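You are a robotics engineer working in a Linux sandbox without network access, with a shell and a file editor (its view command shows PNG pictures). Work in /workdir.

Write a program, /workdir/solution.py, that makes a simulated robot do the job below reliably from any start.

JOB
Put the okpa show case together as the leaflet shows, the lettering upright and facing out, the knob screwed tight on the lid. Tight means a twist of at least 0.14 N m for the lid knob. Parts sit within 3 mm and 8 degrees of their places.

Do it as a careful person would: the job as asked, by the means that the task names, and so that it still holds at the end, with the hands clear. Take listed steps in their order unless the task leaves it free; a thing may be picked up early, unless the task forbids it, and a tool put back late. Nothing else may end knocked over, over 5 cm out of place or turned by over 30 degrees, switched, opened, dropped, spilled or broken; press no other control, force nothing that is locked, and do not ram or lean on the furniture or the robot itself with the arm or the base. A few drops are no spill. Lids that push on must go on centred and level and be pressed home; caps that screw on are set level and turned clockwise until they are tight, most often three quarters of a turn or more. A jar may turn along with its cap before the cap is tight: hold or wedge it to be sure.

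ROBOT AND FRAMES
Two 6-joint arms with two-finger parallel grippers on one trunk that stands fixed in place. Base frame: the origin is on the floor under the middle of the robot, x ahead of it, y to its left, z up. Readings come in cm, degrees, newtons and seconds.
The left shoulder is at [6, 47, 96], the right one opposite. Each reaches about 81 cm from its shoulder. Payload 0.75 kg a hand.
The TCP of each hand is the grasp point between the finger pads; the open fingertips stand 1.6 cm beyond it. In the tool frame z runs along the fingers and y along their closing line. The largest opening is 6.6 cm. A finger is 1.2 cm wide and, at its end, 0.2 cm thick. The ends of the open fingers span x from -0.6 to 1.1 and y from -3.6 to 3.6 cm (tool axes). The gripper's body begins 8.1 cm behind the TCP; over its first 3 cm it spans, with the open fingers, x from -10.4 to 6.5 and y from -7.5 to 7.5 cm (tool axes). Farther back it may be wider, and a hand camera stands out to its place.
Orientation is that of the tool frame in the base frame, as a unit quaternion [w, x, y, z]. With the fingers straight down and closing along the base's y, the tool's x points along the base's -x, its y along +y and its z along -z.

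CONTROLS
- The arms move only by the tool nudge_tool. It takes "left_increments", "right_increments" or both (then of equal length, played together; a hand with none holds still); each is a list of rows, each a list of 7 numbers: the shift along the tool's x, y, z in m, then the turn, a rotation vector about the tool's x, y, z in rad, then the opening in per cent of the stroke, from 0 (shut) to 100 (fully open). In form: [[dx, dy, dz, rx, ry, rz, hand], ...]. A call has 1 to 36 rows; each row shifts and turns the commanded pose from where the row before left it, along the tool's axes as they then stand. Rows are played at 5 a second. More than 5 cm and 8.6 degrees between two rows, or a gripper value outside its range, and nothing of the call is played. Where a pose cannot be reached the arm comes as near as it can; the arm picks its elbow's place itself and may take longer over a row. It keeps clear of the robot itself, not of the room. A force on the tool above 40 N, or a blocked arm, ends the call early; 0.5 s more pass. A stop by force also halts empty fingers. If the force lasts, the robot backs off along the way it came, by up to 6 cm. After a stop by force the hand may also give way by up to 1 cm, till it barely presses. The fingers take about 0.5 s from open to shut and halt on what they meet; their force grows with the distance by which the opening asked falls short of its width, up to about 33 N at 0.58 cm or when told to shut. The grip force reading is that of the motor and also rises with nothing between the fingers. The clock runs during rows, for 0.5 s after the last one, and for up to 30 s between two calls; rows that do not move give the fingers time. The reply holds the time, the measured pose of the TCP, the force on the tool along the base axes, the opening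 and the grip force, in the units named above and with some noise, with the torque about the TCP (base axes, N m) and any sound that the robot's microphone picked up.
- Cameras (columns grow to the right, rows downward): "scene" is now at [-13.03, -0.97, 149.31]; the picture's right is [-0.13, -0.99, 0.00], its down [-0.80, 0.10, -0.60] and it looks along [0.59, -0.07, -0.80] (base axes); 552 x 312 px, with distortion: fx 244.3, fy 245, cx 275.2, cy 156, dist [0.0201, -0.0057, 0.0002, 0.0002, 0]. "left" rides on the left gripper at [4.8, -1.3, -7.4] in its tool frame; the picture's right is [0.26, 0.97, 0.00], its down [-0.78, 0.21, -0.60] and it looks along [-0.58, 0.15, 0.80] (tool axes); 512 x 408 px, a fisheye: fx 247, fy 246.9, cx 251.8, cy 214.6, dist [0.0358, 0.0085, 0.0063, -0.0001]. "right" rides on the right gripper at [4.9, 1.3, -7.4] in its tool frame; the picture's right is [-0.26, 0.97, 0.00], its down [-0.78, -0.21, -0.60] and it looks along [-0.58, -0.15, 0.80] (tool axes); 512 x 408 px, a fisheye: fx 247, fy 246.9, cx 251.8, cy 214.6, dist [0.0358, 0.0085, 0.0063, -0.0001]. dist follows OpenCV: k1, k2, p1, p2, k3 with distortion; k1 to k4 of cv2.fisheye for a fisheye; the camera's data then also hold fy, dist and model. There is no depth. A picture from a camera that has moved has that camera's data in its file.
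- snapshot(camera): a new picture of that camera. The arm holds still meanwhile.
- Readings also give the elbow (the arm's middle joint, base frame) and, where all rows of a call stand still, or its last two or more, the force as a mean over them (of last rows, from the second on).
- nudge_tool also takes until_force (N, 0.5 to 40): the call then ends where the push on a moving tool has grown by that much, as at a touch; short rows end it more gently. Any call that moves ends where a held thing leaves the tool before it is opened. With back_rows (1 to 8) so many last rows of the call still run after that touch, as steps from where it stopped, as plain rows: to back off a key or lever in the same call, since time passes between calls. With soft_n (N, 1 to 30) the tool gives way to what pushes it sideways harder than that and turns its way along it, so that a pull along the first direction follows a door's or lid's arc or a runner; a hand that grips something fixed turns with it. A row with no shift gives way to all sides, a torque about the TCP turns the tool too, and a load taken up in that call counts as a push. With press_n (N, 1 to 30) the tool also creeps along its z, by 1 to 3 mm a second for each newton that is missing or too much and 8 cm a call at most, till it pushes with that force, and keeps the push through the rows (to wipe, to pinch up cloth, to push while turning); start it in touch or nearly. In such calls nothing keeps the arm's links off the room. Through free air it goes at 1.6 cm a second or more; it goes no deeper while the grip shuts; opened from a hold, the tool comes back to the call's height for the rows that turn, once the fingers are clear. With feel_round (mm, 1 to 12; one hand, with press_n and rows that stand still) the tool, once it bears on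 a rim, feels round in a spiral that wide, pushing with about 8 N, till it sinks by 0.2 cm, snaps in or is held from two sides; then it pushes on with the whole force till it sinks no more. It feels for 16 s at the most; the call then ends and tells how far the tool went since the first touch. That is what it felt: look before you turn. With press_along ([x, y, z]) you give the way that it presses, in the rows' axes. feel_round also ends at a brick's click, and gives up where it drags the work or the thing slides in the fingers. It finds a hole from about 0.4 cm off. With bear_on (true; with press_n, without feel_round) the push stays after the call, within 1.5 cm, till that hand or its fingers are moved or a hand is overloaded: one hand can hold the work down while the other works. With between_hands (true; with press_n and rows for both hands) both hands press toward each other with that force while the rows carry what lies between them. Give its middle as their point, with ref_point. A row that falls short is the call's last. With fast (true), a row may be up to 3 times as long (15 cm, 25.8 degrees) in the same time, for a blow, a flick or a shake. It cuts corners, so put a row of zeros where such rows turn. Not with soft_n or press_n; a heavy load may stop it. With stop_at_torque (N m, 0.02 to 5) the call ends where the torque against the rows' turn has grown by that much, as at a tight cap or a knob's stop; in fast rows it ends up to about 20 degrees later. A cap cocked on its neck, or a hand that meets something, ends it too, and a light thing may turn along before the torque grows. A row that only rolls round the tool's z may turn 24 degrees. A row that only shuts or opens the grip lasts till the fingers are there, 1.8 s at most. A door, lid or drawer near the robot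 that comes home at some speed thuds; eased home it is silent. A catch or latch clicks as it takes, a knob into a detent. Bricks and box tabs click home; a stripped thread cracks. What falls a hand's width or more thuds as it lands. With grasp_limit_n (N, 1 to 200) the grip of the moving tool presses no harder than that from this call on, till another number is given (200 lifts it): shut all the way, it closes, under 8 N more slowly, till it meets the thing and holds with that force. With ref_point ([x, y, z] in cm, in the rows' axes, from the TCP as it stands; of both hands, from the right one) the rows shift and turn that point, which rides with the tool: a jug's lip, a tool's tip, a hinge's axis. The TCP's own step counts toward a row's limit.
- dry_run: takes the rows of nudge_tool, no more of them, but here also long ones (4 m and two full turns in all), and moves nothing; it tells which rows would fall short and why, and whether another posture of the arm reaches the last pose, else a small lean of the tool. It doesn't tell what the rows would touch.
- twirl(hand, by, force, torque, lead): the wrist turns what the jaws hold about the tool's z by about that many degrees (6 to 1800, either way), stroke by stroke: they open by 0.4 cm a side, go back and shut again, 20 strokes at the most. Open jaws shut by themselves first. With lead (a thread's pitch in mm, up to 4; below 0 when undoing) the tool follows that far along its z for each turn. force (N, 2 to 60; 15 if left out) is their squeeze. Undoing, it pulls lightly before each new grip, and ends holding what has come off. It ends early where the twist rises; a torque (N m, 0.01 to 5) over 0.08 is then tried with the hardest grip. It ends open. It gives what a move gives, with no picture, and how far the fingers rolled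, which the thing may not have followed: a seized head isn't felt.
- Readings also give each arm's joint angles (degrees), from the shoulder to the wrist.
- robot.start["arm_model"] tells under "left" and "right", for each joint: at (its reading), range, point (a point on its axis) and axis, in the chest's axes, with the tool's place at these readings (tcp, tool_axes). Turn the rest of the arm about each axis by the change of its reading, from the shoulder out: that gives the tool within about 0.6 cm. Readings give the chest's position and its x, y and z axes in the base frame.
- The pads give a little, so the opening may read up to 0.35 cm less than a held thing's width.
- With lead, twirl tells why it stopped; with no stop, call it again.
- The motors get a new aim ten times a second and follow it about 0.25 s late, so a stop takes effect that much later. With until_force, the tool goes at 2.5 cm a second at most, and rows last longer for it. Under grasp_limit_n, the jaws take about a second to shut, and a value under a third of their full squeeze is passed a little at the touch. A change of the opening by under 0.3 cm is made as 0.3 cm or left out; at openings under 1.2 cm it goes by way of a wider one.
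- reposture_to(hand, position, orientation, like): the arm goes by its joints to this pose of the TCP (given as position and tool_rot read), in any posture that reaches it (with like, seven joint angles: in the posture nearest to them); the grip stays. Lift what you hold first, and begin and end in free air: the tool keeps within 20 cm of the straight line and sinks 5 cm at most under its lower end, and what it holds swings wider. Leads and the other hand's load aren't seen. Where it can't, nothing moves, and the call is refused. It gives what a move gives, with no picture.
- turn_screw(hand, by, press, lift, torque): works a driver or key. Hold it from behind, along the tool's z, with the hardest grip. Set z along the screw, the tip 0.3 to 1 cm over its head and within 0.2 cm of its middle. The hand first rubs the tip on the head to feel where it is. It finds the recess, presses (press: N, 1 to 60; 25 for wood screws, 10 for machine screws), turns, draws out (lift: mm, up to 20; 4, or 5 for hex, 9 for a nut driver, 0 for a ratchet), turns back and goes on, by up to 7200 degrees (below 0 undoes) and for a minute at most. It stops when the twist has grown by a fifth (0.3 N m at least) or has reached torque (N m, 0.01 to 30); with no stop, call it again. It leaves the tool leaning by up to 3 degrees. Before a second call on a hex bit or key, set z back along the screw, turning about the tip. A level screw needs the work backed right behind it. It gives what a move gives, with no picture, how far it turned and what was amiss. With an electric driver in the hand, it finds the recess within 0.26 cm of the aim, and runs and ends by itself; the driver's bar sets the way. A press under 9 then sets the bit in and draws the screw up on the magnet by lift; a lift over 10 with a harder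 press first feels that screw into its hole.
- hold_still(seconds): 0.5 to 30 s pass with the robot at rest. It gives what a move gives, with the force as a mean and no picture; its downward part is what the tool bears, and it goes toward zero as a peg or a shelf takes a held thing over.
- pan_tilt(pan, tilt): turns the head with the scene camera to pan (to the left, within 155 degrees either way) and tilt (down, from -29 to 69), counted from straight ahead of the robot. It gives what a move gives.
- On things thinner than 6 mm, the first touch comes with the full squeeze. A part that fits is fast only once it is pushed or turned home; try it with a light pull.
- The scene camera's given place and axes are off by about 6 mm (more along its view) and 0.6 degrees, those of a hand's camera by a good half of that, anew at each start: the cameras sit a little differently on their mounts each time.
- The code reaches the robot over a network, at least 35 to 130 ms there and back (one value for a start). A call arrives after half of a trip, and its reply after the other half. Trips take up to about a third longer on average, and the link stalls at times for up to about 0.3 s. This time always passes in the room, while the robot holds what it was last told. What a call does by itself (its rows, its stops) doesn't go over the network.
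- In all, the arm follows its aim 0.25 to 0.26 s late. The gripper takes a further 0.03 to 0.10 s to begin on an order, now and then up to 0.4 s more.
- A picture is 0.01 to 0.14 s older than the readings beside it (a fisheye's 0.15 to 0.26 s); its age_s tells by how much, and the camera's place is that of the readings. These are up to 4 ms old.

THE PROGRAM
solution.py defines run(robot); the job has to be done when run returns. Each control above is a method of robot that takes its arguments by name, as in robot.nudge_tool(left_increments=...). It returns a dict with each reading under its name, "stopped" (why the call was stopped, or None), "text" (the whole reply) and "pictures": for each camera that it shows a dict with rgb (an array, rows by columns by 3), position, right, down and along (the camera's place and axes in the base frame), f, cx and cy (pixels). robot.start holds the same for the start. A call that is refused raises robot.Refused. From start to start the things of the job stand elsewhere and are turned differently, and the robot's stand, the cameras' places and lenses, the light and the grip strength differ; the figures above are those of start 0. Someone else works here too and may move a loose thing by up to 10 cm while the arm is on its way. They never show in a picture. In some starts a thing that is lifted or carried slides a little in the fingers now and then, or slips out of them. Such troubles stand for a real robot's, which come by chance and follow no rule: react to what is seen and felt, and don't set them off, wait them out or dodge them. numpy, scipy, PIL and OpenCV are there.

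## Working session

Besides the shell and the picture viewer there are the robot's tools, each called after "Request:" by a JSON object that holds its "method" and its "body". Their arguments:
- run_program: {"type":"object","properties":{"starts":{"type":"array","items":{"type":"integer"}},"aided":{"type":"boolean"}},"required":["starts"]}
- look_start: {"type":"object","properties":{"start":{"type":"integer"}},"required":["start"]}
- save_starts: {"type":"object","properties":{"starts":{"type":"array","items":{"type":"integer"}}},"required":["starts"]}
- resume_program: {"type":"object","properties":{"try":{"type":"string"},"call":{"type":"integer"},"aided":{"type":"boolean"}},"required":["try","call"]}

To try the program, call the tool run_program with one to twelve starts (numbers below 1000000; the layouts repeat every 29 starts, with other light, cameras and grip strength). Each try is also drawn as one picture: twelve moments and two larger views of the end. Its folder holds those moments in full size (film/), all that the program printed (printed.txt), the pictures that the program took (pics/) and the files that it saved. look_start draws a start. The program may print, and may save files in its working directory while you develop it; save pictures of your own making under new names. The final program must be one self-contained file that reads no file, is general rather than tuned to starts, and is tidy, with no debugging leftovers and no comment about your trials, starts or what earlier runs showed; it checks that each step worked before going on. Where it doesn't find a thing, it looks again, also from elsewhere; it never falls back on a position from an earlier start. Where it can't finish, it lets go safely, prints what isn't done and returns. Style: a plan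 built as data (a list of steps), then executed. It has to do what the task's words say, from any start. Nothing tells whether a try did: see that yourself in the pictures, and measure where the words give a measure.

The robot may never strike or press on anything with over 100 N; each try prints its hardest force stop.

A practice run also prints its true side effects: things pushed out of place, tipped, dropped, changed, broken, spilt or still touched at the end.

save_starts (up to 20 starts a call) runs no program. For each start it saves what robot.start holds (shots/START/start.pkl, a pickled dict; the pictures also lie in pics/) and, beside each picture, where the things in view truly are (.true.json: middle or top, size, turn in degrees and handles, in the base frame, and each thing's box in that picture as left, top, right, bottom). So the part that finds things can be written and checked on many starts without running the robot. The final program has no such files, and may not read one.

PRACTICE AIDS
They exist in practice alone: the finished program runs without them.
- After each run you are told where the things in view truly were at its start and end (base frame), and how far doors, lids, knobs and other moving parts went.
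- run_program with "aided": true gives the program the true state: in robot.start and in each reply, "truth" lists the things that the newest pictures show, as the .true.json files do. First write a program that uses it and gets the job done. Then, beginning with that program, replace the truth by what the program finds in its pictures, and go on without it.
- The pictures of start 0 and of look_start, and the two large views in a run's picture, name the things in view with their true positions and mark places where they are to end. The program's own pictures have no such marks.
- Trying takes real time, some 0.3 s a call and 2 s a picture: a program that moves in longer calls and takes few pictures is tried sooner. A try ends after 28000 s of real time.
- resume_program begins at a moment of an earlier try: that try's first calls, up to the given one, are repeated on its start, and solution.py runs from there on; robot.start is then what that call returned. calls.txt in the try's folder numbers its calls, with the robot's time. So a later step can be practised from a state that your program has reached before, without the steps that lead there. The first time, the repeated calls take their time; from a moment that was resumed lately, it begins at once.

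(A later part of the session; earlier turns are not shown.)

```bash
cd /workdir && cat src/c4*.py src/c5*.py
```

```text
# ----------------------------------------------------------------------------- estimate of the room

class Thing:
    """A frame that rides on its parent, with six entries in the world's covariance."""
    stray = spread(0.3, 0.3, 0, 0, 0, 1)

    def __init__(self, world, name, parent, local, covariance, shape=None):
        self.world, self.name, self.parent, self.local, self.shape = world, name, parent, local, shape
        self.at, self.lost = world.enrol(self, covariance), False

    @property
    def present(self):
        return not self.lost and (self.parent is None or self.parent.present)

    @property
    def pose(self):
        return self.local if self.parent is None else self.parent.pose @ self.local

    def jacobian(self):
        out = np.zeros((6, len(self.world.covariance))) if self.parent is None else self.parent.jacobian()
        out[:, self.at] += adjoint(self.pose)
        return out

    def correct(self, change):
        self.local = self.local @ exp(change)

    @property
    def screens(self):
        return self.shape.screens if self.shape else []

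    def solids(self):
        return [box_planes(*box) @ inv(self.pose) for box in self.screens] if self.present else []

    def guesses(self, share):
        """Other places on its parent to try when only this share of its edges is found where it should be."""
        return []


class Hand:
    """The true tool frame: the read joint angles plus lasting offsets and backlash."""
    OFFSET, PLAY, PLAY_TRAVEL = 2.0, np.array([0.17, 0.08, 0.08, 0.15, 0.12, 0.2]), np.array([0.5, 10, 10, 1, 3, 0.5])
    stray = np.diag(np.radians(np.r_[np.zeros(6), 2.5 * PLAY]) ** 2)
    present = True

    def __init__(self, world, name, readings):
        self.world, self.name, self.side, self.shape = world, name, 1 if name == 'left' else -1, None
        self.base = Thing(world, name + ' base', None, shift(*shoulder(self.side)), spread(0.15, 0.15, 0.15, 0.15, 0.15, 0.15))
        self.at, self.joints = world.enrol(self, np.zeros((12, 12))), None
        self.forget()
        self.take(readings)

    def forget(self):
        self.errors = np.zeros(12)
        self.world.reset(self, np.diag(np.radians(np.r_[[self.OFFSET] * 6, self.PLAY]) ** 2))

    def take(self, readings):
        w, *xyz = readings[self.name + '_tool_rot']
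        self.read = pose(Rotation.from_quat([*xyz, w]).as_matrix(), readings[self.name + '_position'])
        self.opening, self.force = readings[self.name + '_opening'], np.array(readings[self.name + '_contact_force'])
        joints = np.delete(np.array(readings[self.name + '_joint angles'], float), 2)
        if self.joints is not None:
            self.slacken(np.maximum(np.abs(joints - self.joints) - 0.11, 0))
        self.joints = joints

    def slacken(self, travel):
        """Joints that have moved forget their backlash, and their offsets drift a little."""
        keep, covariance = np.r_[np.ones(6), np.exp(-travel / self.PLAY_TRAVEL)], self.world.covariance
        self.errors *= keep
        covariance[self.at] *= keep[:, None]
        covariance[:, self.at] *= keep
        covariance[self.at, self.at] += np.diag(np.radians(1) ** 2 * np.r_[0.015 ** 2 * travel, self.PLAY ** 2 * (1 - keep[6:] ** 2)])

    @property
    def offsets(self):
        return self.errors[:6] + self.errors[6:]

    @property
    def mount(self):
        return self.base.pose @ shift(*-shoulder(self.side))

    @property
    def pose(self):
        return self.mount @ forward(self.joints + self.offsets, self.side) @ inv(forward(self.joints, self.side)) @ self.read

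    def posture(self, tool):
        """Joint readings at which the tool truly has this pose."""
        return inverse(inv(self.mount) @ tool, self.side) - self.offsets

    def jacobian(self):
        out = self.base.jacobian()
        out[:, self.at] = np.tile(screws(self.joints + self.offsets, self.side), 2)
        return out

    def correct(self, change):
        self.errors = self.errors + np.degrees(change)

    def solids(self):
        back, forearm = inv(self.pose), inv(links(self.joints + self.offsets, self.side)[2])
        hulls = [ConvexHull(finger_corners(self.opening, side)).equations - [0, 0, 0, 0.1] for side in (1, -1)]
        hulls += [box_planes(*box) for box in BODY_BOXES]
        return [planes @ back for planes in hulls] + [box_planes(*block(17, 3.5, -3.5, 3.5, x=15)) @ forearm]


CONVINCING = 0.88


class World:
    """One Kalman filter over the arms' errors, the cameras' mounts and the poses of all things."""

    def __init__(self):
        self.members, self.covariance = [], np.zeros((0, 0))

    def enrol(self, member, covariance):
        at = slice(len(self.covariance), len(self.covariance) + len(covariance))
        self.covariance = np.pad(self.covariance, (0, len(covariance)))
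        self.covariance[at, at] = covariance
        self.members.append(member)
        return at

    def relation(self, frame, base):
        """Pose of a frame in another, and how it changes with the state."""
        return inv(base.pose) @ frame.pose, adjoint(inv(frame.pose)) @ (frame.jacobian() - base.jacobian())

    def doubt(self, frame, base, slack=0.0):
        jacobian = self.relation(frame, base)[1]
        return jacobian @ (self.covariance + slack) @ jacobian.T + spread(*[0.003] * 6)

    def slack(self, *members):
        """A covariance for what these members may have strayed unnoticed."""
        out = np.zeros_like(self.covariance)
        for member in filter(None, members):
            out[member.at, member.at] = member.stray
        return out

    def fuse(self, frame, base, measured, information, slope=np.zeros(6)):
        """Takes in a measured pose of a frame in another."""
        total = np.zeros(len(self.covariance))
        for _ in range(3):
            now, jacobian = self.relation(frame, base)
            gain = self.covariance @ jacobian.T @ np.linalg.inv(np.eye(6) + information @ jacobian @ self.covariance @ jacobian.T)
            change = gain @ (slope + information @ (jacobian @ total - log(inv(measured) @ now))) - total
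            for member in self.members:
                member.correct(change[member.at])
            total += change
        self.covariance -= gain @ information @ jacobian @ self.covariance
        self.covariance = (self.covariance + self.covariance.T) / 2

    def attach(self, thing, parent):
        """From now on the thing rides on this parent, where it is."""
        local, jacobian = self.relation(thing, parent)
        mapping = np.eye(len(self.covariance))
        mapping[thing.at] = jacobian
        self.covariance = mapping @ self.covariance @ mapping.T
        thing.parent, thing.local = parent, local

    def reset(self, member, covariance):
        self.covariance[member.at] = self.covariance[:, member.at] = 0
        self.covariance[member.at, member.at] = covariance

    def put(self, thing, parent, local, covariance):
        """Forgets where the thing was and starts from this guess."""
        self.reset(thing, covariance)
        thing.parent, thing.local, thing.lost = parent, local, False

    def loosen(self, thing, covariance):
        self.covariance[thing.at, thing.at] += covariance

    def measure(self, picture, camera, thing, local, slack=0.0):
        """Matches the thing's edges in a picture, supposing it to be near this place on its parent."""
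        at = thing.parent.pose @ local
        solids = [planes @ at for member in self.members if member is not thing for planes in member.solids()]
        solids += [box_planes(*box) for box in thing.shape.screens]
        return match(picture, thing.shape, inv(at) @ camera.pose, self.doubt(camera, thing, slack), solids)

    def observe(self, picture, camera, thing):
        """Refines the estimate with the thing's edges; where they fit badly, it looks wider and at other places."""
        best = self.measure(picture, camera, thing, thing.local)
        if best is not None:
            slack, bar, jump = self.slack(thing, camera.parent), best.evidence, None
            for local, penalty in [(thing.local, 3)] * int(best.share < CONVINCING) + [(guess, 6) for guess in thing.guesses(best.share)]:
                other = self.measure(picture, camera, thing, local, slack)
                if other is not None and other.good and other.share > thing.shape.share + 0.15 and other.evidence - penalty > bar:
                    best, bar, jump = other, other.evidence - penalty, local
            if jump is not None:
                self.jumped(camera, thing, jump, best)  # DEV
                thing.local, self.covariance = jump, self.covariance + slack
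        if best is not None and best.good:
            self.fuse(camera, thing, best.camera, best.information, best.slope)
        self.seen(picture, camera, thing, best)  # DEV
        return best is not None and best.good

    def in_view(self, picture, camera, thing):
        """How many points on the thing's edges this picture should show."""
        solids = [planes @ thing.pose for member in self.members for planes in member.solids()]
        probe = probes(thing.shape, inv(thing.pose) @ camera.pose, picture, solids)
        return 0 if probe is None else len(probe.point)
# ------------------------------------------------------------------------------------------ motion

STROKE = 6.61


class Arm(Hand):
    """Commands one arm.  The rows are relative, so the arm keeps its own account of the commanded pose."""
    WEIGHTS = ((1, (3, 0, 18), 7.8), (2, (15, 0, 0), 5.9), (6, (0, 0, -14), 9.8))
    SOFTNESS = np.array([0, 0.165, 0.15, 1.0, 0.7, 0])
    FRICTION, LOAD_FRICTION = np.array([0.25, 0.22, 0.47, 0.12, 0.14, 0.3]), np.array([0, 0.07, 0, 0, 0, 0])

    def __init__(self, world, name, start):
        super().__init__(world, name, start)
        self.mounting = inv(self.read) @ Picture(start['pictures'][name]).given
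        self.camera = Thing(world, name + ' camera', self, self.mounting, spread(0.25, 0.25, 0.35, 0.25, 0.25, 0.25))
        self.bias, self.grip, self.held = np.zeros(6), 100.0, None
        self.anchor()

    def gravity(self, posture):
        """Torque of the arm's weight on each joint, in N m."""
        frames, twists = links(posture, self.side), screws(posture, self.side)
        return sum(weight / 100 * (twists[2] + np.cross(twists[3:].T, apply(frames[link], point))[:, 2]) * (np.arange(6) <= link)
                   for link, point, weight in self.WEIGHTS)

    def anchor(self):
        self.aim = forward(self.joints + self.bias + self.SOFTNESS * self.gravity(self.joints), self.side)

    def rows(self, aims):
        changes = [log(inv(before) @ aim) for before, aim in zip([self.aim] + aims, aims)]
        return [[*map(float, change[:3] / 100), *map(float, change[3:]), float(self.grip)] for change in changes]

    def aims(self, postures):
        """Commanded poses that make up for sag and friction along these postures."""
        out, last, drag = [], inverse(self.read, self.side), np.zeros(6)
        for posture in postures:
            torque = self.gravity(posture)
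            friction = self.FRICTION + self.LOAD_FRICTION * np.abs(torque)
            drag, last = np.clip(drag + 8 * (posture - last), -friction, friction), posture
            out.append(forward(posture + self.bias + self.SOFTNESS * torque + drag, self.side))
        return out

    def learn(self, postures):
        """After a move through free air, takes a share of what each joint fell short by for a lasting bias."""
        short = np.clip(wrap(postures[-1] - inverse(self.read, self.side)), -3, 3)
        self.bias = np.clip(self.bias + np.interp(np.ptp(postures, axis=0).max(), (0, 10), (0.3, 0.5)) * short, -4, 4)

    def line(self, goal, step=1.0, angle=3.0):
        """Postures on the straight way to a true tool pose."""
        return [self.posture(tool) for tool in between(self.pose, goal, step, angle)]


class Robot:
    """The two arms and three cameras, and the world as they know it."""

    def __init__(self, link):
        self.link, self.world = link, World()
        self.arms = [Arm(self.world, name, link.start) for name in ('left', 'right')]
        self.left, self.right = self.arms
        self.scene_camera = Thing(self.world, 'scene camera', None, np.eye(4), np.zeros((6, 6)))

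    def take(self, reply):
        for arm in self.arms:
            arm.take(reply)
        return reply

    def play(self, aims):
        """Plays commanded poses, given by arm; returns why the motion ended early, if it did."""
        count = max(map(len, aims.values())) + 1
        aims = {arm: list(poses) + [poses[-1]] * (count - len(poses)) for arm, poses in aims.items()}
        for first in range(0, count, 36):
            batch = {arm: poses[first:first + 36] for arm, poses in aims.items()}
            reply = self.take(self.link.nudge_tool(**{arm.name + '_increments': arm.rows(poses) for arm, poses in batch.items()}))
            for arm, poses in batch.items():
                arm.aim = poses[-1]
            reason = reply['stopped'] or ('out of reach' if 'out of reach' in reply['text'] else None)
            if reason:
                for arm in aims:
                    arm.anchor()
                return reason
        return None

    def follow(self, paths):
        """Moves arms through free air along postures."""
        reason = self.play({arm: arm.aims(postures) for arm, postures in paths.items()})
        if reason:
            raise Trouble(f'the arm stopped on its way: {reason}')
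        for arm, postures in paths.items():
            arm.learn(postures)

    def glide(self, arm, goal, step=1.0):
        self.follow({arm: arm.line(goal, step, 3 * step)})

    def settle(self, arm, goal):
        """Glides to a true tool pose, and again while the arm comes to rest beside it."""
        for _ in range(4):
            distance, angle = apart(arm.pose, goal)
            if distance < 0.2 and angle < 1.2:
                break
            self.glide(arm, goal, 0.8)
            if apart(arm.pose, goal)[0] > 1.2:
                raise Trouble(f'the {arm.name} hand meets something on its way')

    def press(self, arm, goal, step=0.4):
        """A straight move that may meet something."""
        self.play({arm: arm.aims(arm.line(goal, step, 2))})

    def set_grip(self, arm, width):
        arm.grip = float(np.clip(100 * width / STROKE, 0, 100))
        self.play({arm: [arm.aim]})

    def snapshot(self, arm=None):
        """A new picture of an arm's camera, or of the scene camera, and that camera."""
        name = 'scene' if arm is None else arm.name
        return Picture(self.link.snapshot(camera=name)['pictures'][name]), self.scene_camera if arm is None else arm.camera

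    def turn_head(self, pan, tilt):
        self.take(self.link.pan_tilt(pan=pan, tilt=tilt))
        self.take(self.link.hold_still(seconds=1))
        self.world.put(self.scene_camera, None, self.snapshot()[0].given, spread(0.6, 0.6, 0.9, 0.6, 0.6, 0.6))


def paced(waypoints, side, step=3.5, angle=7.0):
    """Postures along straight joint moves, one a row, with a gentle start and end."""
    fine = np.vstack([np.linspace(a, b, 60) for a, b in zip(waypoints, waypoints[1:])])
    tools = forward(fine, side)
    moves = np.linalg.norm(np.diff(tools[:, :3, 3], axis=0), axis=1)
    turns = np.degrees((Rotation.from_matrix(tools[:-1, :3, :3]).inv() * Rotation.from_matrix(tools[1:, :3, :3])).magnitude())
    time = np.r_[0, np.cumsum(np.max([moves / step, turns / angle, np.abs(np.diff(fine, axis=0)).max(1) / 9], 0) + 1e-9)]
    count = int(time[-1]) + 3
    speed = np.minimum(1, np.minimum(np.arange(1, count + 1), np.arange(count, 0, -1)) / 3)
    return [np.array([np.interp(t, time, joint) for joint in fine.T]) for t in np.cumsum(speed) / speed.sum() * time[-1]]
```

```bash
cd /workdir && cat src/c6*.py src/c7*.py
```

```text
# ---------------------------------------------------------------------------------------- planning

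PLATFORM = block(25, 70, 0, 84, x=-5.5)
TABLE = block(60, 150, -5, 0, x=75)
UPPER_ARM_BOX, FOREARM_BOX = block(5.5, 4.5, -12, 33, x=2.5), block(18, 3.5, -3.5, 3.5, x=15)
BODY_POINTS = np.vstack([box_points(*box, 2.6) for box in GRIPPER_BOXES])
DETOUR_COST = np.array([8.0, 0.0, 1.5])
FOREARM_POINTS = np.linspace((0, 0, 0), (FOREARM, 0, 0), 8)


def hand_points(opening):
    """Points on the gripper, in the tool frame, and the room that each of them needs."""
    sections = np.array([finger_corners(opening, side) for side in (1, -1)]).reshape(2, 3, 4, 3)
    rings = np.concatenate([np.linspace(sections[:, 0], sections[:, 1], 7), sections[None, :, 2]])
    fingers = np.concatenate([rings, (rings[:, :, :2] + rings[:, :, 2:]) / 2], 2).reshape(-1, 3)
    return np.vstack([fingers, BODY_POINTS]), np.r_[np.interp(fingers[:, 2], (-4.5, 1.5), (0.5, 0.1)), np.full(len(BODY_POINTS), 0.9)]


def gripper_boxes(tool, opening):
    return [(tool, box) for box in GRIPPER_BOXES + [block(2.7, opening / 2 + 3, -8.1, -3), block(1.5, opening / 2 + 1.5, -3, 1.6)]]


def arm_boxes(arm, joints=None):
    frames = links((arm.joints if joints is None else joints) + arm.offsets, arm.side)
    return [(frames[1], UPPER_ARM_BOX), (frames[2], FOREARM_BOX)] + gripper_boxes(frames[-1], arm.opening)


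def boxes_of(thing, at=None):
    return [(thing.pose if at is None else at, box) for box in thing.shape.boxes]


class Space:
    """Boxes, each with its pose, to keep clear of."""

    def __init__(self, boxes):
        self.backs = np.array([inv(at @ shift(*(low + high) / 2)) for at, (low, high) in boxes]).reshape(-1, 4, 4)
        self.halves = np.array([(high - low) / 2 for _, (low, high) in boxes]).reshape(-1, 3)

    def distance(self, points, limit=5.0):
        """For each row of points, the distance of each point from the nearest box."""
        out = np.full(points.shape[:-1], limit)
        middle = points.mean(1)
        radius = np.linalg.norm(points - middle[:, None], axis=2).max(1)
        near = np.linalg.norm(np.maximum(np.abs(apply(self.backs, middle)) - self.halves[:, None], 0), axis=2) < radius + limit
        for back, half, rows in itertools.compress(zip(self.backs, self.halves, near), near.any(1)):
            x, y, z = np.moveaxis(np.abs(apply(back, points[rows])) - half, -1, 0)
            outside = np.sqrt(np.maximum(x, 0) ** 2 + np.maximum(y, 0) ** 2 + np.maximum(z, 0) ** 2)
            out[rows] = np.minimum(out[rows], outside + np.minimum(np.maximum(np.maximum(x, y), z), 0))
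        return out

    def drop(self, points):
        """How far these points can be lowered before they meet something."""
        depths = np.arange(0, 40, 0.25)
        return depths[np.argmax(self.distance(points - depths[:, None, None] * Z).min(1) < 0.15)]

    def hand_room(self, tools, opening):
        points, need = hand_points(opening)
        return (self.distance(apply(np.reshape(tools, (-1, 4, 4)), points)) - need).min(1)

    def room(self, arm, postures, opening, load=None):
        """Spare room round the arm, and round the points of its load, in each posture."""
        frames = links(np.array(postures) + arm.offsets, arm.side)
        room = np.minimum(self.hand_room(frames[-1], opening), self.distance(apply(frames[2], FOREARM_POINTS), 14.0).min(1) - 5.5)
        return room if load is None else np.minimum(room, self.distance(apply(frames[-1], load)).min(1))


def strain(arm, postures):
    """A cost for each posture that is zero in comfort and infinite out of range."""
    q = np.atleast_2d(postures)
    elbow = np.minimum(q[:, 2], q[:, 2] + arm.offsets[2])
    margin = np.min([(elbow - 25) / 26, (150 - q[:, 2]) / 15, (q[:, 1] + 80) / 15, (66 - q[:, 1]) / 10, (q[:, 4] - 12) / 15,
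                     (120 - q[:, 4]) / 15, (120 - np.abs(q[:, 3])) / 30, (168 - np.abs(q[:, 5])) / 15, (100 - np.abs(q[:, 0])) / 15], 0)
    return np.where(margin > 0, 1.5 * (1 - np.minimum(margin, 1)) ** 2 + (np.maximum(42 - elbow, 0) / 7) ** 2, np.inf)


def raised(arm, tool, most):
    """The tool pose lifted by as much of this height as the arm reaches."""
    lifted = (shift(z=height) @ tool for height in np.linspace(most, 0, 8))
    return next((at for at in lifted if stretch(at, arm.side) < REACH + 1.3 and strain(arm, arm.posture(at))[0] < 5), tool)


def vias(arm, tool):
    """Postures near a tool pose: higher, nearer to the shoulder or the robot, and aside in the plane of the pads."""
    ways = [unit(way * [1, 1, 0]) for way in (shoulder(arm.side) - tool[:3, 3], -X, np.cross(tool[:3, 1], Z), np.cross(Z, tool[:3, 1]))]
    moves = [up * Z for up in (5, 10, 17)] + [up * Z + far * way for up in (0, 4, 10, 17) for far in (6, 13, 20) for way in ways]
    return [arm.posture(shift(*move) @ tool) for move in moves if stretch(shift(*move) @ tool, arm.side) < REACH + 0.7]


def route(arm, goal, space, opening, load, margin):
    """Waypoints (postures) from where the arm is to a true tool pose, clear of everything by up to this margin, or None."""
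    ends = [inverse(arm.read, arm.side), arm.posture(goal)]
    end_places = forward(np.array(ends), arm.side)[:, :3, 3]
    end_rooms = space.room(arm, ends, opening, load)

    def clear(postures):
        away = np.linalg.norm(forward(postures, arm.side)[:, None, :3, 3] - end_places, axis=2)
        need = np.minimum(margin, (np.minimum(0.8 * end_rooms, end_rooms - 0.15) + 0.06 * margin * away).min(1))
        return space.room(arm, postures, opening, load) >= need

    def passable(a, b):
        postures = np.linspace(a, b, int(np.abs(b - a).max() / 2.0) + 3)
        return clear(postures[1::5]).all() and clear(postures).all()

    if passable(*ends):
        return ends
    random = np.random.default_rng(1)
    loose = [ends[0] + (ends[1] - ends[0]) * random.uniform(0, 1, 6) + random.normal([0, -12, 5, 0, 0, 0], [14, 14, 16, 15, 18, 15])
             for _ in range(60)]
    nodes = np.array(vias(arm, arm.pose) + vias(arm, goal) + loose)
    nodes = np.vstack([ends, nodes[np.isfinite(strain(arm, nodes)) & clear(nodes)]])
    length = np.linalg.norm((nodes[:, None] - nodes) * [1, 1, 0.7, 0.3, 0.4, 0.2], axis=2) + 6
    if load is not None:
        length += np.maximum(forward(nodes, arm.side)[:, :3, 3] - end_places.max(0), 0) @ DETOUR_COST
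    length[0, 1], checked = np.inf, set()
    for _ in range(1500):
        previous = dijkstra(length, indices=0, return_predecessors=True)[1]
        if previous[1] < 0:
            break
        path = [1]
        while path[0] != 0:
            path.insert(0, previous[path[0]])
        legs = list(zip(path, path[1:]))
        for leg in legs[-1:] + legs[:-1]:
            if leg not in checked and not passable(*nodes[list(leg)]):
                length[leg] = np.inf
                break
            checked.add(leg)
        else:
            return list(nodes[path])
    return None


@dataclass
class Kind:
    """How parts of one kind are held: grasps (tool pose in the part's frame, cost), and sizes."""
    shape: Shape
    grasps: list
    width: float
    opening: float
    stand_depth: float
    seat_depth: float
    give: float
    feet: list
    sights: list
    face: tuple = (0, 0, 0)
    drops: tuple = (0.0,)
    leans: tuple = (0.0,)
    shares: dict = field(default_factory=dict)


def make_kind(shape, grasps, width, opening, *more):
    space = Space([(np.eye(4), box) for box in shape.boxes])
    rooms = space.hand_room([grasp for grasp, _ in grasps], width + 1.3)
    return Kind(shape, [grasp for grasp, room in zip(grasps, rooms) if room > 0], width, opening, *more)


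def slants(azimuths, tilts):
    """Tool orientations and their costs; the camera sees the work best from the low side."""
    return [(pointing(azimuth, tilt, roll), (tilt / 40) ** 2 + 0.3 * bool(roll))
            for azimuth in azimuths for tilt in tilts for roll in (0, 180) if tilt or not roll]


def stacked(outline, *heights):
    return [(x, y, z) for x, y in outline for z in heights]


def post_kind():
    """The shallow, slanted grasps are for a post that lies on its side."""
    ways = slants((0, 90, 180, 270), range(0, 71, 10))
    ways += [(slant @ shift(z=-1), cost + 1) for slant, cost in slants((0, 90, 180, 270), range(50, 91, 10))]
    grasps = [(shift(z=height) @ slant, cost + extra) for height, extra in ((12.3, 0.1), (10.5, 0), (7.5, 0.2)) for slant, cost in ways]
    return make_kind(post_shape(), grasps, 2 * POST_HALF, 3.8, RACK_TOP - BOARD_TOP, SOCKET_DEPTH, 0.5, oblong(0.8, 0.8),
                     stacked(oblong(1.3, 1.3), SOCKET_DEPTH + 0.1, 4.5, 10))


def pane_kind(half_length):
    grasps = [(shift(x, 0, PANE_HEIGHT - depth) @ slant, cost + extra + (x / 5) ** 2) for depth, extra in ((3.0, 0), (2.2, 0.3), (1.3, 0.8))
              for x in (0, 1.5, -1.5, 3, -3, 4.5, -4.5) for slant, cost in slants((0, 180), range(0, 61, 10))]
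    return make_kind(pane_shape(half_length), grasps, 2 * PANE_HALF, 1.9, COMB_TOP - BOARD_TOP, POST_LENGTH - SOCKET_DEPTH, 0.5,
                     oblong(half_length, 0), stacked(oblong(half_length, 0)[:2], 15, 18, 22) + [(0, 0, 12.6), (0, 0, 6)],
                     Y, (0.0, 1.0, 2.0, 3.0), (0.0, 3.0))


def down_to(height, slant, aside=0.0):
    """A grasp on an upright axis with the fingertips just across it and their lowest point at this height."""
    sine = np.linalg.norm(slant[:2, 2])
    tool = slant @ shift(-max(aside, 0.6 * sine), 0, sine - 1.56)
    return shift(z=height - apply(tool, finger_corners(0, 1)[:4])[:, 2].min()) @ tool


def frame_kind():
    bars = [(shift(x, side * SOCKET_AT[1]), (0, 180), (x / 6) ** 2) for side in (1, -1) for x in (0, 3, -3, 6, -6)]
    bars += [(shift(side * SOCKET_AT[0], y), (90, 270), 0.8 + (y / 5) ** 2) for side in (1, -1) for y in (0, 3, -3)]
    grasps = [(at @ down_to(0.3, slant, 0.3), 2 * cost + extra) for at, azimuths, extra in bars
              for slant, cost in slants(azimuths, range(0, 41, 10))]
    return make_kind(frame_shape(), grasps, CASE_HALF[0] - FRAME_INNER[0], 5.2, 0.5, FRAME_SOCKET, 2.0, oblong(*SOCKET_AT),
                     stacked(oblong(CASE_HALF[0] + 0.3, CASE_HALF[1] + 0.3), 0, 3))


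def lid_kind():
    grasps = [(down_to(LID_PLATE[1] + 0.25, slant, 0.25), cost) for slant, cost in slants(range(0, 360, 15), range(0, 51, 10))]
    return make_kind(lid_shape(), grasps, 2 * BOSS_RADIUS, 4.8, 0.5, LID_PLATE[0], 3.0, oblong(*LID_PLUG),
                     stacked(oblong(*SOCKET_AT), 0.9, 3), Z)


def knob_kind():
    grasps = [(down_to(0.45, slant), cost) for slant, cost in slants(range(0, 360, 18), range(0, 51, 10))]
    return make_kind(knob_shape(), grasps, 2 * KNOB_RADIUS, 5.4, 0.5, STUD_TOP - THREAD_START, 10.0, [(0, 0)],
                     stacked(oblong(1.5, 1.5), -1.6, 0.6, 2.5))


@dataclass
class Hold:
    """A way for one arm to have a part in hand where it rests: let go this far above, and leave by this move."""
    arm: Arm
    grasp: np.ndarray
    cost: float
    exit: np.ndarray
    drop: float = 0.0
    lean: float = 0.0

    def tool(self, rest):
        return rest @ turn('x', self.lean) @ self.grasp


PARTING = shift(z=-7.5)
EXITS = [PARTING] + [shift(side * x, 0, z) for x, z in ((3.5, -4), (0, -4.5), (4.5, -6), (4, -1), (6, -3.5)) for side in ((1, -1) if x else (1,))]


def hold(arm, kind, grasp, rest, rise, space, drops, lean):
    """The hold with this grasp on a part that rests at this pose and has to rise so far, or None."""
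    rest = rest @ turn('x', lean)
    if stretch(shift(z=rise) @ rest @ grasp, arm.side) > REACH + 1.3:
        return None
    itself = Space([(rest, box) for box in kind.shape.boxes])
    for drop in drops:
        tool = shift(z=drop) @ rest @ grasp
        postures = [arm.posture(shift(z=height) @ rest @ grasp) for height in np.linspace(drop, rise, 4)]
        cost = strain(arm, postures).max()
        if not np.isfinite(cost) or np.ptp(postures, axis=0).max() > 60:
            return None
        room, best, least = space.room(arm, postures, kind.opening).min(), None, np.inf
        for way in EXITS if room > 0 else ():
            out = [arm.posture(tool @ shift(*share * way[:3, 3])) for share in (1, 0.35)]
            effort = max(cost, strain(arm, out).max())
            if (effort < least - 0.3 and np.abs(out[0] - postures[0]).max() < 45 and space.room(arm, out, kind.opening).min() > 0
                    and itself.hand_room([tool @ way], kind.width)[0] > 1.2):
                best, least = way, effort
                if least < cost + 0.5:
                    break
        if best is not None:
            return Hold(arm, grasp, least + 0.35 * drop + 0.6 * max(0.0, 1 - room) + lean / 3, best, drop, lean)
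    return None


def sharing(kind, grasp):
    """Which of a kind's grasps leave room for a hand with this one, also as either of them backs off."""
    if grasp.tobytes() not in kind.shares:
        grasps, free = np.array([other for other, _ in kind.grasps]), np.ones(len(kind.grasps), bool)
        for own, others in ((grasp, grasps), (grasp, grasps @ PARTING), (grasp @ PARTING, grasps)):
            free[free] = Space(gripper_boxes(own, kind.opening)).hand_room(others[free], kind.opening) > 0.8
        kind.shares[grasp.tobytes()] = free
    return kind.shares[grasp.tobytes()]


def meeting(kind, giver, taker, space):
    """A pose in the air at which one arm can hand a part to the other, or None."""
    options = []
    for x, y, yaw in itertools.product((30, 37, 44), (-9, 0, 9), range(0, 360, 20)):
        at = flat(x, y, 93.5, yaw)
        if max(stretch(at @ h.grasp, h.arm.side) for h in (giver, taker)) < REACH - 1:
            postures = [[h.arm.posture(at @ h.grasp @ way) for way in (np.eye(4), PARTING)] for h in (giver, taker)]
            cost = sum(strain(h.arm, q).max() + abs(q[0][3]) / 200 for h, q in zip((giver, taker), postures))
            if np.isfinite(cost):
                options.append((cost, at, postures))
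    for cost, at, (giving, taking) in sorted(options, key=lambda option: option[0])[:5]:
        if min(space.room(giver.arm, giving, kind.opening).min(), space.room(taker.arm, taking, kind.opening).min(),
               Space(arm_boxes(giver.arm, giving[0])[:2]).room(taker.arm, taking, kind.opening).min()) > 2:
            return at
    return None


POST_SEATS = [flat(*SOCKET_AT * corner, PLINTH_TOP - SOCKET_DEPTH, 180 + 90 * i) for i, corner in enumerate(CORNERS)]
SHORT_SEATS = [flat(side * SOCKET_AT[0], 0, PLINTH_TOP, side * 90) for side in (1, -1)]
LONG_SEATS = [flat(0, side * SOCKET_AT[1], PLINTH_TOP, 90 + side * 90) for side in (1, -1)]
FRAME_SEAT = shift(z=PLINTH_TOP - SOCKET_DEPTH + POST_LENGTH - FRAME_SOCKET)
LID_SEAT = shift(z=FRAME_HEIGHT - LID_PLATE[0])
KNOB_SEAT = shift(z=THREAD_START)
POST_FLIP = shift(z=POST_LENGTH) @ turn('z', 90) @ turn('x', 180)
HOVER, RELAY_COST = 1.5, 2.5


def upright(grasps):
    return [(grasp, cost) for grasp, cost in grasps if grasp[2, 2] < -0.999]


def reach_cost(side, grasps, places):
    """For each place (an array of poses) a rough cost of having a part in hand there, from the wrist's reach alone."""
    wrists = apply(places, [grasp[:3, 3] - WRIST_TO_TCP * grasp[:3, 2] for grasp, _ in grasps])
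    beyond = np.maximum(np.linalg.norm(wrists - shoulder(side), axis=2) - 55, 0)
    return (np.array([cost for _, cost in grasps]) + (beyond / 3) ** 2 + 4 * np.maximum(beyond - 3, 0) ** 2).min(1)


def work_place(plinth, boards, front, jobs):
    """Where on the table the plinth is best reached for all jobs; a job is a list of ways (side, grasps, raised seat, cost)."""
    here = plinth.pose
    places = np.array([flat(x, y, here[2, 3], heading(here) + yaw) for x in front + np.arange(9.6, 22, 0.5)
                       for y in np.arange(-26, 26, 1.0) for yaw in range(-28, 29, 4)])
    corners = apply(places, np.c_[oblong(*CASE_HALF), np.zeros(4)])
    spare = corners[..., 0].min(1) - front
    for board, side in zip(boards, (1, -1)):
        spare = np.minimum(spare, (-side * apply(inv(board.pose), corners)[..., 1]).min(1) - BOARD_HALF[1] - 0.9)
    usable = spare >= min(0, spare.max())
    places = places[usable]
    cost = 0.01 * np.linalg.norm(places[:, :3, 3] - here[:3, 3], axis=1)
    for ways in jobs:
        cost += np.min([reach_cost(side, grasps, places @ seat) + extra for side, grasps, seat, extra in ways if grasps], 0)
    return places[cost.argmin()]


# ------------------------------------------------------------------------------------------ finding

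TABLE_AREA = np.arange(24, 82, 1.5), np.arange(-63, 64, 1.5)


def grid(*axes):
    return np.stack(np.meshgrid(*axes, indexing='ij'), -1).reshape(-1, len(axes))


def filled(half_x, half_y, z, count=5):
    return grid(np.linspace(-half_x, half_x, count), np.linspace(-half_y, half_y, count), [z])


def ring(half_x, half_y, z, count=6):
    corners = np.c_[oblong(half_x, half_y), np.full(4, z)]
    return np.linspace(corners, np.roll(corners, 1, 0), count, endpoint=False).reshape(-1, 3)


@dataclass
class Pattern:
    """How a thing looks from afar: patches (points, tint, weight), the headings to try, the score that it needs, and its sole."""
    patches: list
    headings: range
    enough: float
    sole: np.ndarray


def rim_pattern(height, white):
    rim = [(ring(*SOCKET_AT + step, height), 'blue', 0.5) for step in (-0.7, 0.7)]
    return Pattern(rim + [(ring(15.2, 11.7, height / 2), 'blue', -0.6), (ring(7.5, 4, height), 'blue', -0.6), (filled(8, 4.5, height), 'white', white)],
                   range(0, 180, 6), 0.55 + 0.75 * max(white, 0), ring(*SOCKET_AT, 0))


def leaflet_pattern():
    """Only its lower half stands out against the table."""
    def lower(points):
        return apply(turn('y', LEAFLET_LEAN) @ shift(z=LEAFLET[1] / 2) @ turn('y', -90), points[points[:, 0] < 0])

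    return Pattern([(lower(ring(14.4, 19.9, 0, 14)), 'white', 0.7), (lower(filled(11, 17, 0, 8)), 'white', 0.3),
                    (lower(ring(16.8, 22.3, 0, 14)), 'white', -0.8)], range(-30, 31, 5), 0.4, np.zeros((1, 3)))


PLINTH_PATTERN, FRAME_PATTERN, LEAFLET_PATTERN = rim_pattern(PLINTH_TOP, 0.6), rim_pattern(FRAME_HEIGHT, -0.3), leaflet_pattern()
BOARD_PATTERN = Pattern([(ring(15, 13, BOARD_TOP, 10), 'wood', 0.5), (ring(15, 13, BOARD_TOP, 10), 'any', 0.3), (filled(12, 10, BOARD_TOP), 'any', 0.3),
                         (ring(17.5, 15.5, 0.5, 10), 'wood', -0.7)], range(-30, 31, 5), 0.4, np.zeros((1, 3)))
LETTERING = grid([PANE_STANDS[0][0, 3]], np.linspace(-8, 8, 17), [8.4, 9.9]), 'red', 0.5
PANE_BOARD_PATTERN = replace(BOARD_PATTERN, patches=BOARD_PATTERN.patches + [LETTERING])
LID_PATTERN = Pattern([(ring(10.2, 6.7, LID_PLATE[1]), 'white', 0.6), (ring(6, 4, LID_PLATE[1]), 'white', 0.4),
                       (ring(12.5, 9, 1), 'white', -0.6)], range(0, 180, 6), 0.4, filled(9.4, 5.9, 0, 9))
KNOB_PATTERN = Pattern([(ring(0.7, 0.7, 1.5, 2), 'red', 1), (ring(2.8, 2.8, 1.2, 3), 'red', -1.5)], range(1), 0.5, ring(0.5, 0.5, 0, 1))
POST_PATTERN = Pattern([(grid(np.linspace(-7, 7, 15), [-0.6, 0, 0.6], [1.5]), 'changed', 1), (ring(10, 3, 1, 10), 'changed', -0.6)],
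                       range(0, 180, 5), 0.25, grid(np.linspace(-7.5, 7.5, 31), [-0.4, 0.4], [0]))
POST_LYING = shift(-POST_LENGTH / 2, 0, POST_HALF) @ turn('y', 90)


class Heights:
    """A map of how high the given boxes stand above the table."""
    CELL, CORNER = 0.25, np.array([0.0, -100.0])

    def __init__(self, boxes):
        self.map = np.zeros((480, 800), np.float32)
        tops = [apply(at, grid(*zip(low, high))) for at, (low, high) in boxes]
        for corners in sorted(tops, key=lambda corners: corners[:, 2].max()):
            cells = np.rint((corners[:, :2] - self.CORNER) / self.CELL).astype(np.int32)
            cv2.fillConvexPoly(self.map, cv2.convexHull(cells[:, ::-1].copy()), float(corners[:, 2].max()))

    def under(self, points):
        cells = np.clip(np.rint((points[..., :2] - self.CORNER) / self.CELL).astype(int), 0, np.array(self.map.shape) - 1)
        return self.map[cells[..., 0], cells[..., 1]]

    def rest(self, place, sole):
        """The pose in which a thing with this sole comes to rest when it is let down at this level place."""
        slopes = [(-0.5, 0.5) if extent > 4 else (0, 0) for extent in np.ptp(sole[:, :2], axis=0)]
        points, levers = apply(place, sole), np.c_[np.ones(len(sole)), sole[:, :2]]
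        rise, slope_x, slope_y = linprog([1, 0, 0], -levers, points[:, 2] - self.under(points), bounds=[(None, None), *slopes]).x
        return place @ exp(np.r_[0, 0, rise, np.arctan(slope_y), -np.arctan(slope_x), 0])


class Survey:
    """A picture as maps of how blue, wooden, red and white it is beside the table; the camera's pose is in the table's frame."""

    def __init__(self, picture, camera, front=None):
        self.picture, self.eye, self.back = picture, camera[:3, 3], inv(camera)
        pixels = self.pixels(grid(*TABLE_AREA, [0]))
        self.table = np.median(picture.colours(pixels[None, picture.contains(pixels)])[0], 0)
        red, green, blue = np.moveaxis((picture.rgb + 3) / (self.table + 3), -1, 0)
        total = red + green + blue
        coolness, redness = (blue - red) / total, ramp((red - green) / total, 0.15, 0.25)
        self.maps = {'blue': ramp(coolness, 0.08, 0.16), 'red': redness,
                     'wood': ramp(-coolness, 0.07, 0.13) * ramp(coolness, -0.33, -0.27) * (1 - redness),
                     'white': ramp(np.log(total / 3), 0.05, 0.22) * ramp(np.abs(coolness), 0.13, 0.07)}
        self.maps['any'] = np.max([*self.maps.values(), ramp((2 * green - red - blue) / total, 0.03, 0.06)], 0)
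        self.front = self.front_edge() if front is None else front

    def compare(self, earlier):
        """Adds a map of what has changed since an earlier picture from the same place, leaving out soft shadows."""
        change = np.log((self.picture.rgb + 15) / (earlier.rgb + 15))
        change = cv2.GaussianBlur(change, (0, 0), 0.7) - cv2.medianBlur(np.uint8(np.clip(128 + 200 * change, 0, 255)), 21) / 200 + 0.64
        self.maps['changed'] = ramp(np.linalg.norm(change, axis=2), 0.06, 0.2)

    def front_edge(self):
        """Going away from the robot, the x at which the dark before the table gives way to its top."""
        xs, ys = np.arange(20, 40, 0.2), np.arange(-24, 25, 2)
        light = self.picture.colours(self.pixels(grid(xs, ys, [0])).reshape(len(xs), len(ys), 2)).sum(2)
        return xs[np.argmax(np.percentile(light, 60, axis=1) > 0.72 * self.table.sum())] + 0.3

    def along_sight(self, place, height):
        """The place at another height that looks the same from the camera."""
        sight = place[:3, 3] - self.eye
        return shift(*sight * (height - place[2, 3]) / sight[2]) @ place

    def pixels(self, points):
        return self.picture.project(apply(self.back, points))

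    def mask(self, boxes):
        """1 in the picture, but 0 over these boxes."""
        out = np.ones(self.picture.rgb.shape[:2], np.float32)
        for at, (low, high) in boxes:
            outline = self.pixels(apply(at, box_points(low - 0.5, high + 0.5, 6)))
            cv2.fillConvexPoly(out, cv2.convexHull(np.rint(outline).astype(np.int32)), 0)
        return out

    def search(self, pattern, xs, ys, heights, ignore=()):
        """The best place for a pattern over this area, and its score; what lies over the ignored boxes does not count."""
        mask = self.mask(ignore)
        maps = {tint: (self.maps[tint] * mask).astype(np.float32) for _, tint, _ in pattern.patches}

        def rate(options):
            places = turn('z', options[:, 2])
            places[:, :2, 3] = options[:, :2]
            places[:, 2, 3] = np.percentile(heights.under(apply(places, pattern.sole)), 65, axis=1)
            scores = 0
            for points, tint, weight in pattern.patches:
                points = apply(places, points)
                columns, rows = np.moveaxis(self.pixels(points).astype(np.float32), -1, 0)
                scores += weight * (cv2.remap(maps[tint], columns, rows, cv2.INTER_LINEAR) * (points[..., 0] > self.front)).mean(1)
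            return options[scores.argmax()], places[scores.argmax()], scores.max()

        best = max((rate(grid(xs, ys, [yaw])) for yaw in pattern.headings), key=lambda result: result[2])
        for step in (0.5, 0.2):
            steps = step * np.arange(-3, 4)
            best = rate(best[0] + grid(steps, steps, 3 * steps * (len(pattern.headings) > 1)))
        return best[1:]
```

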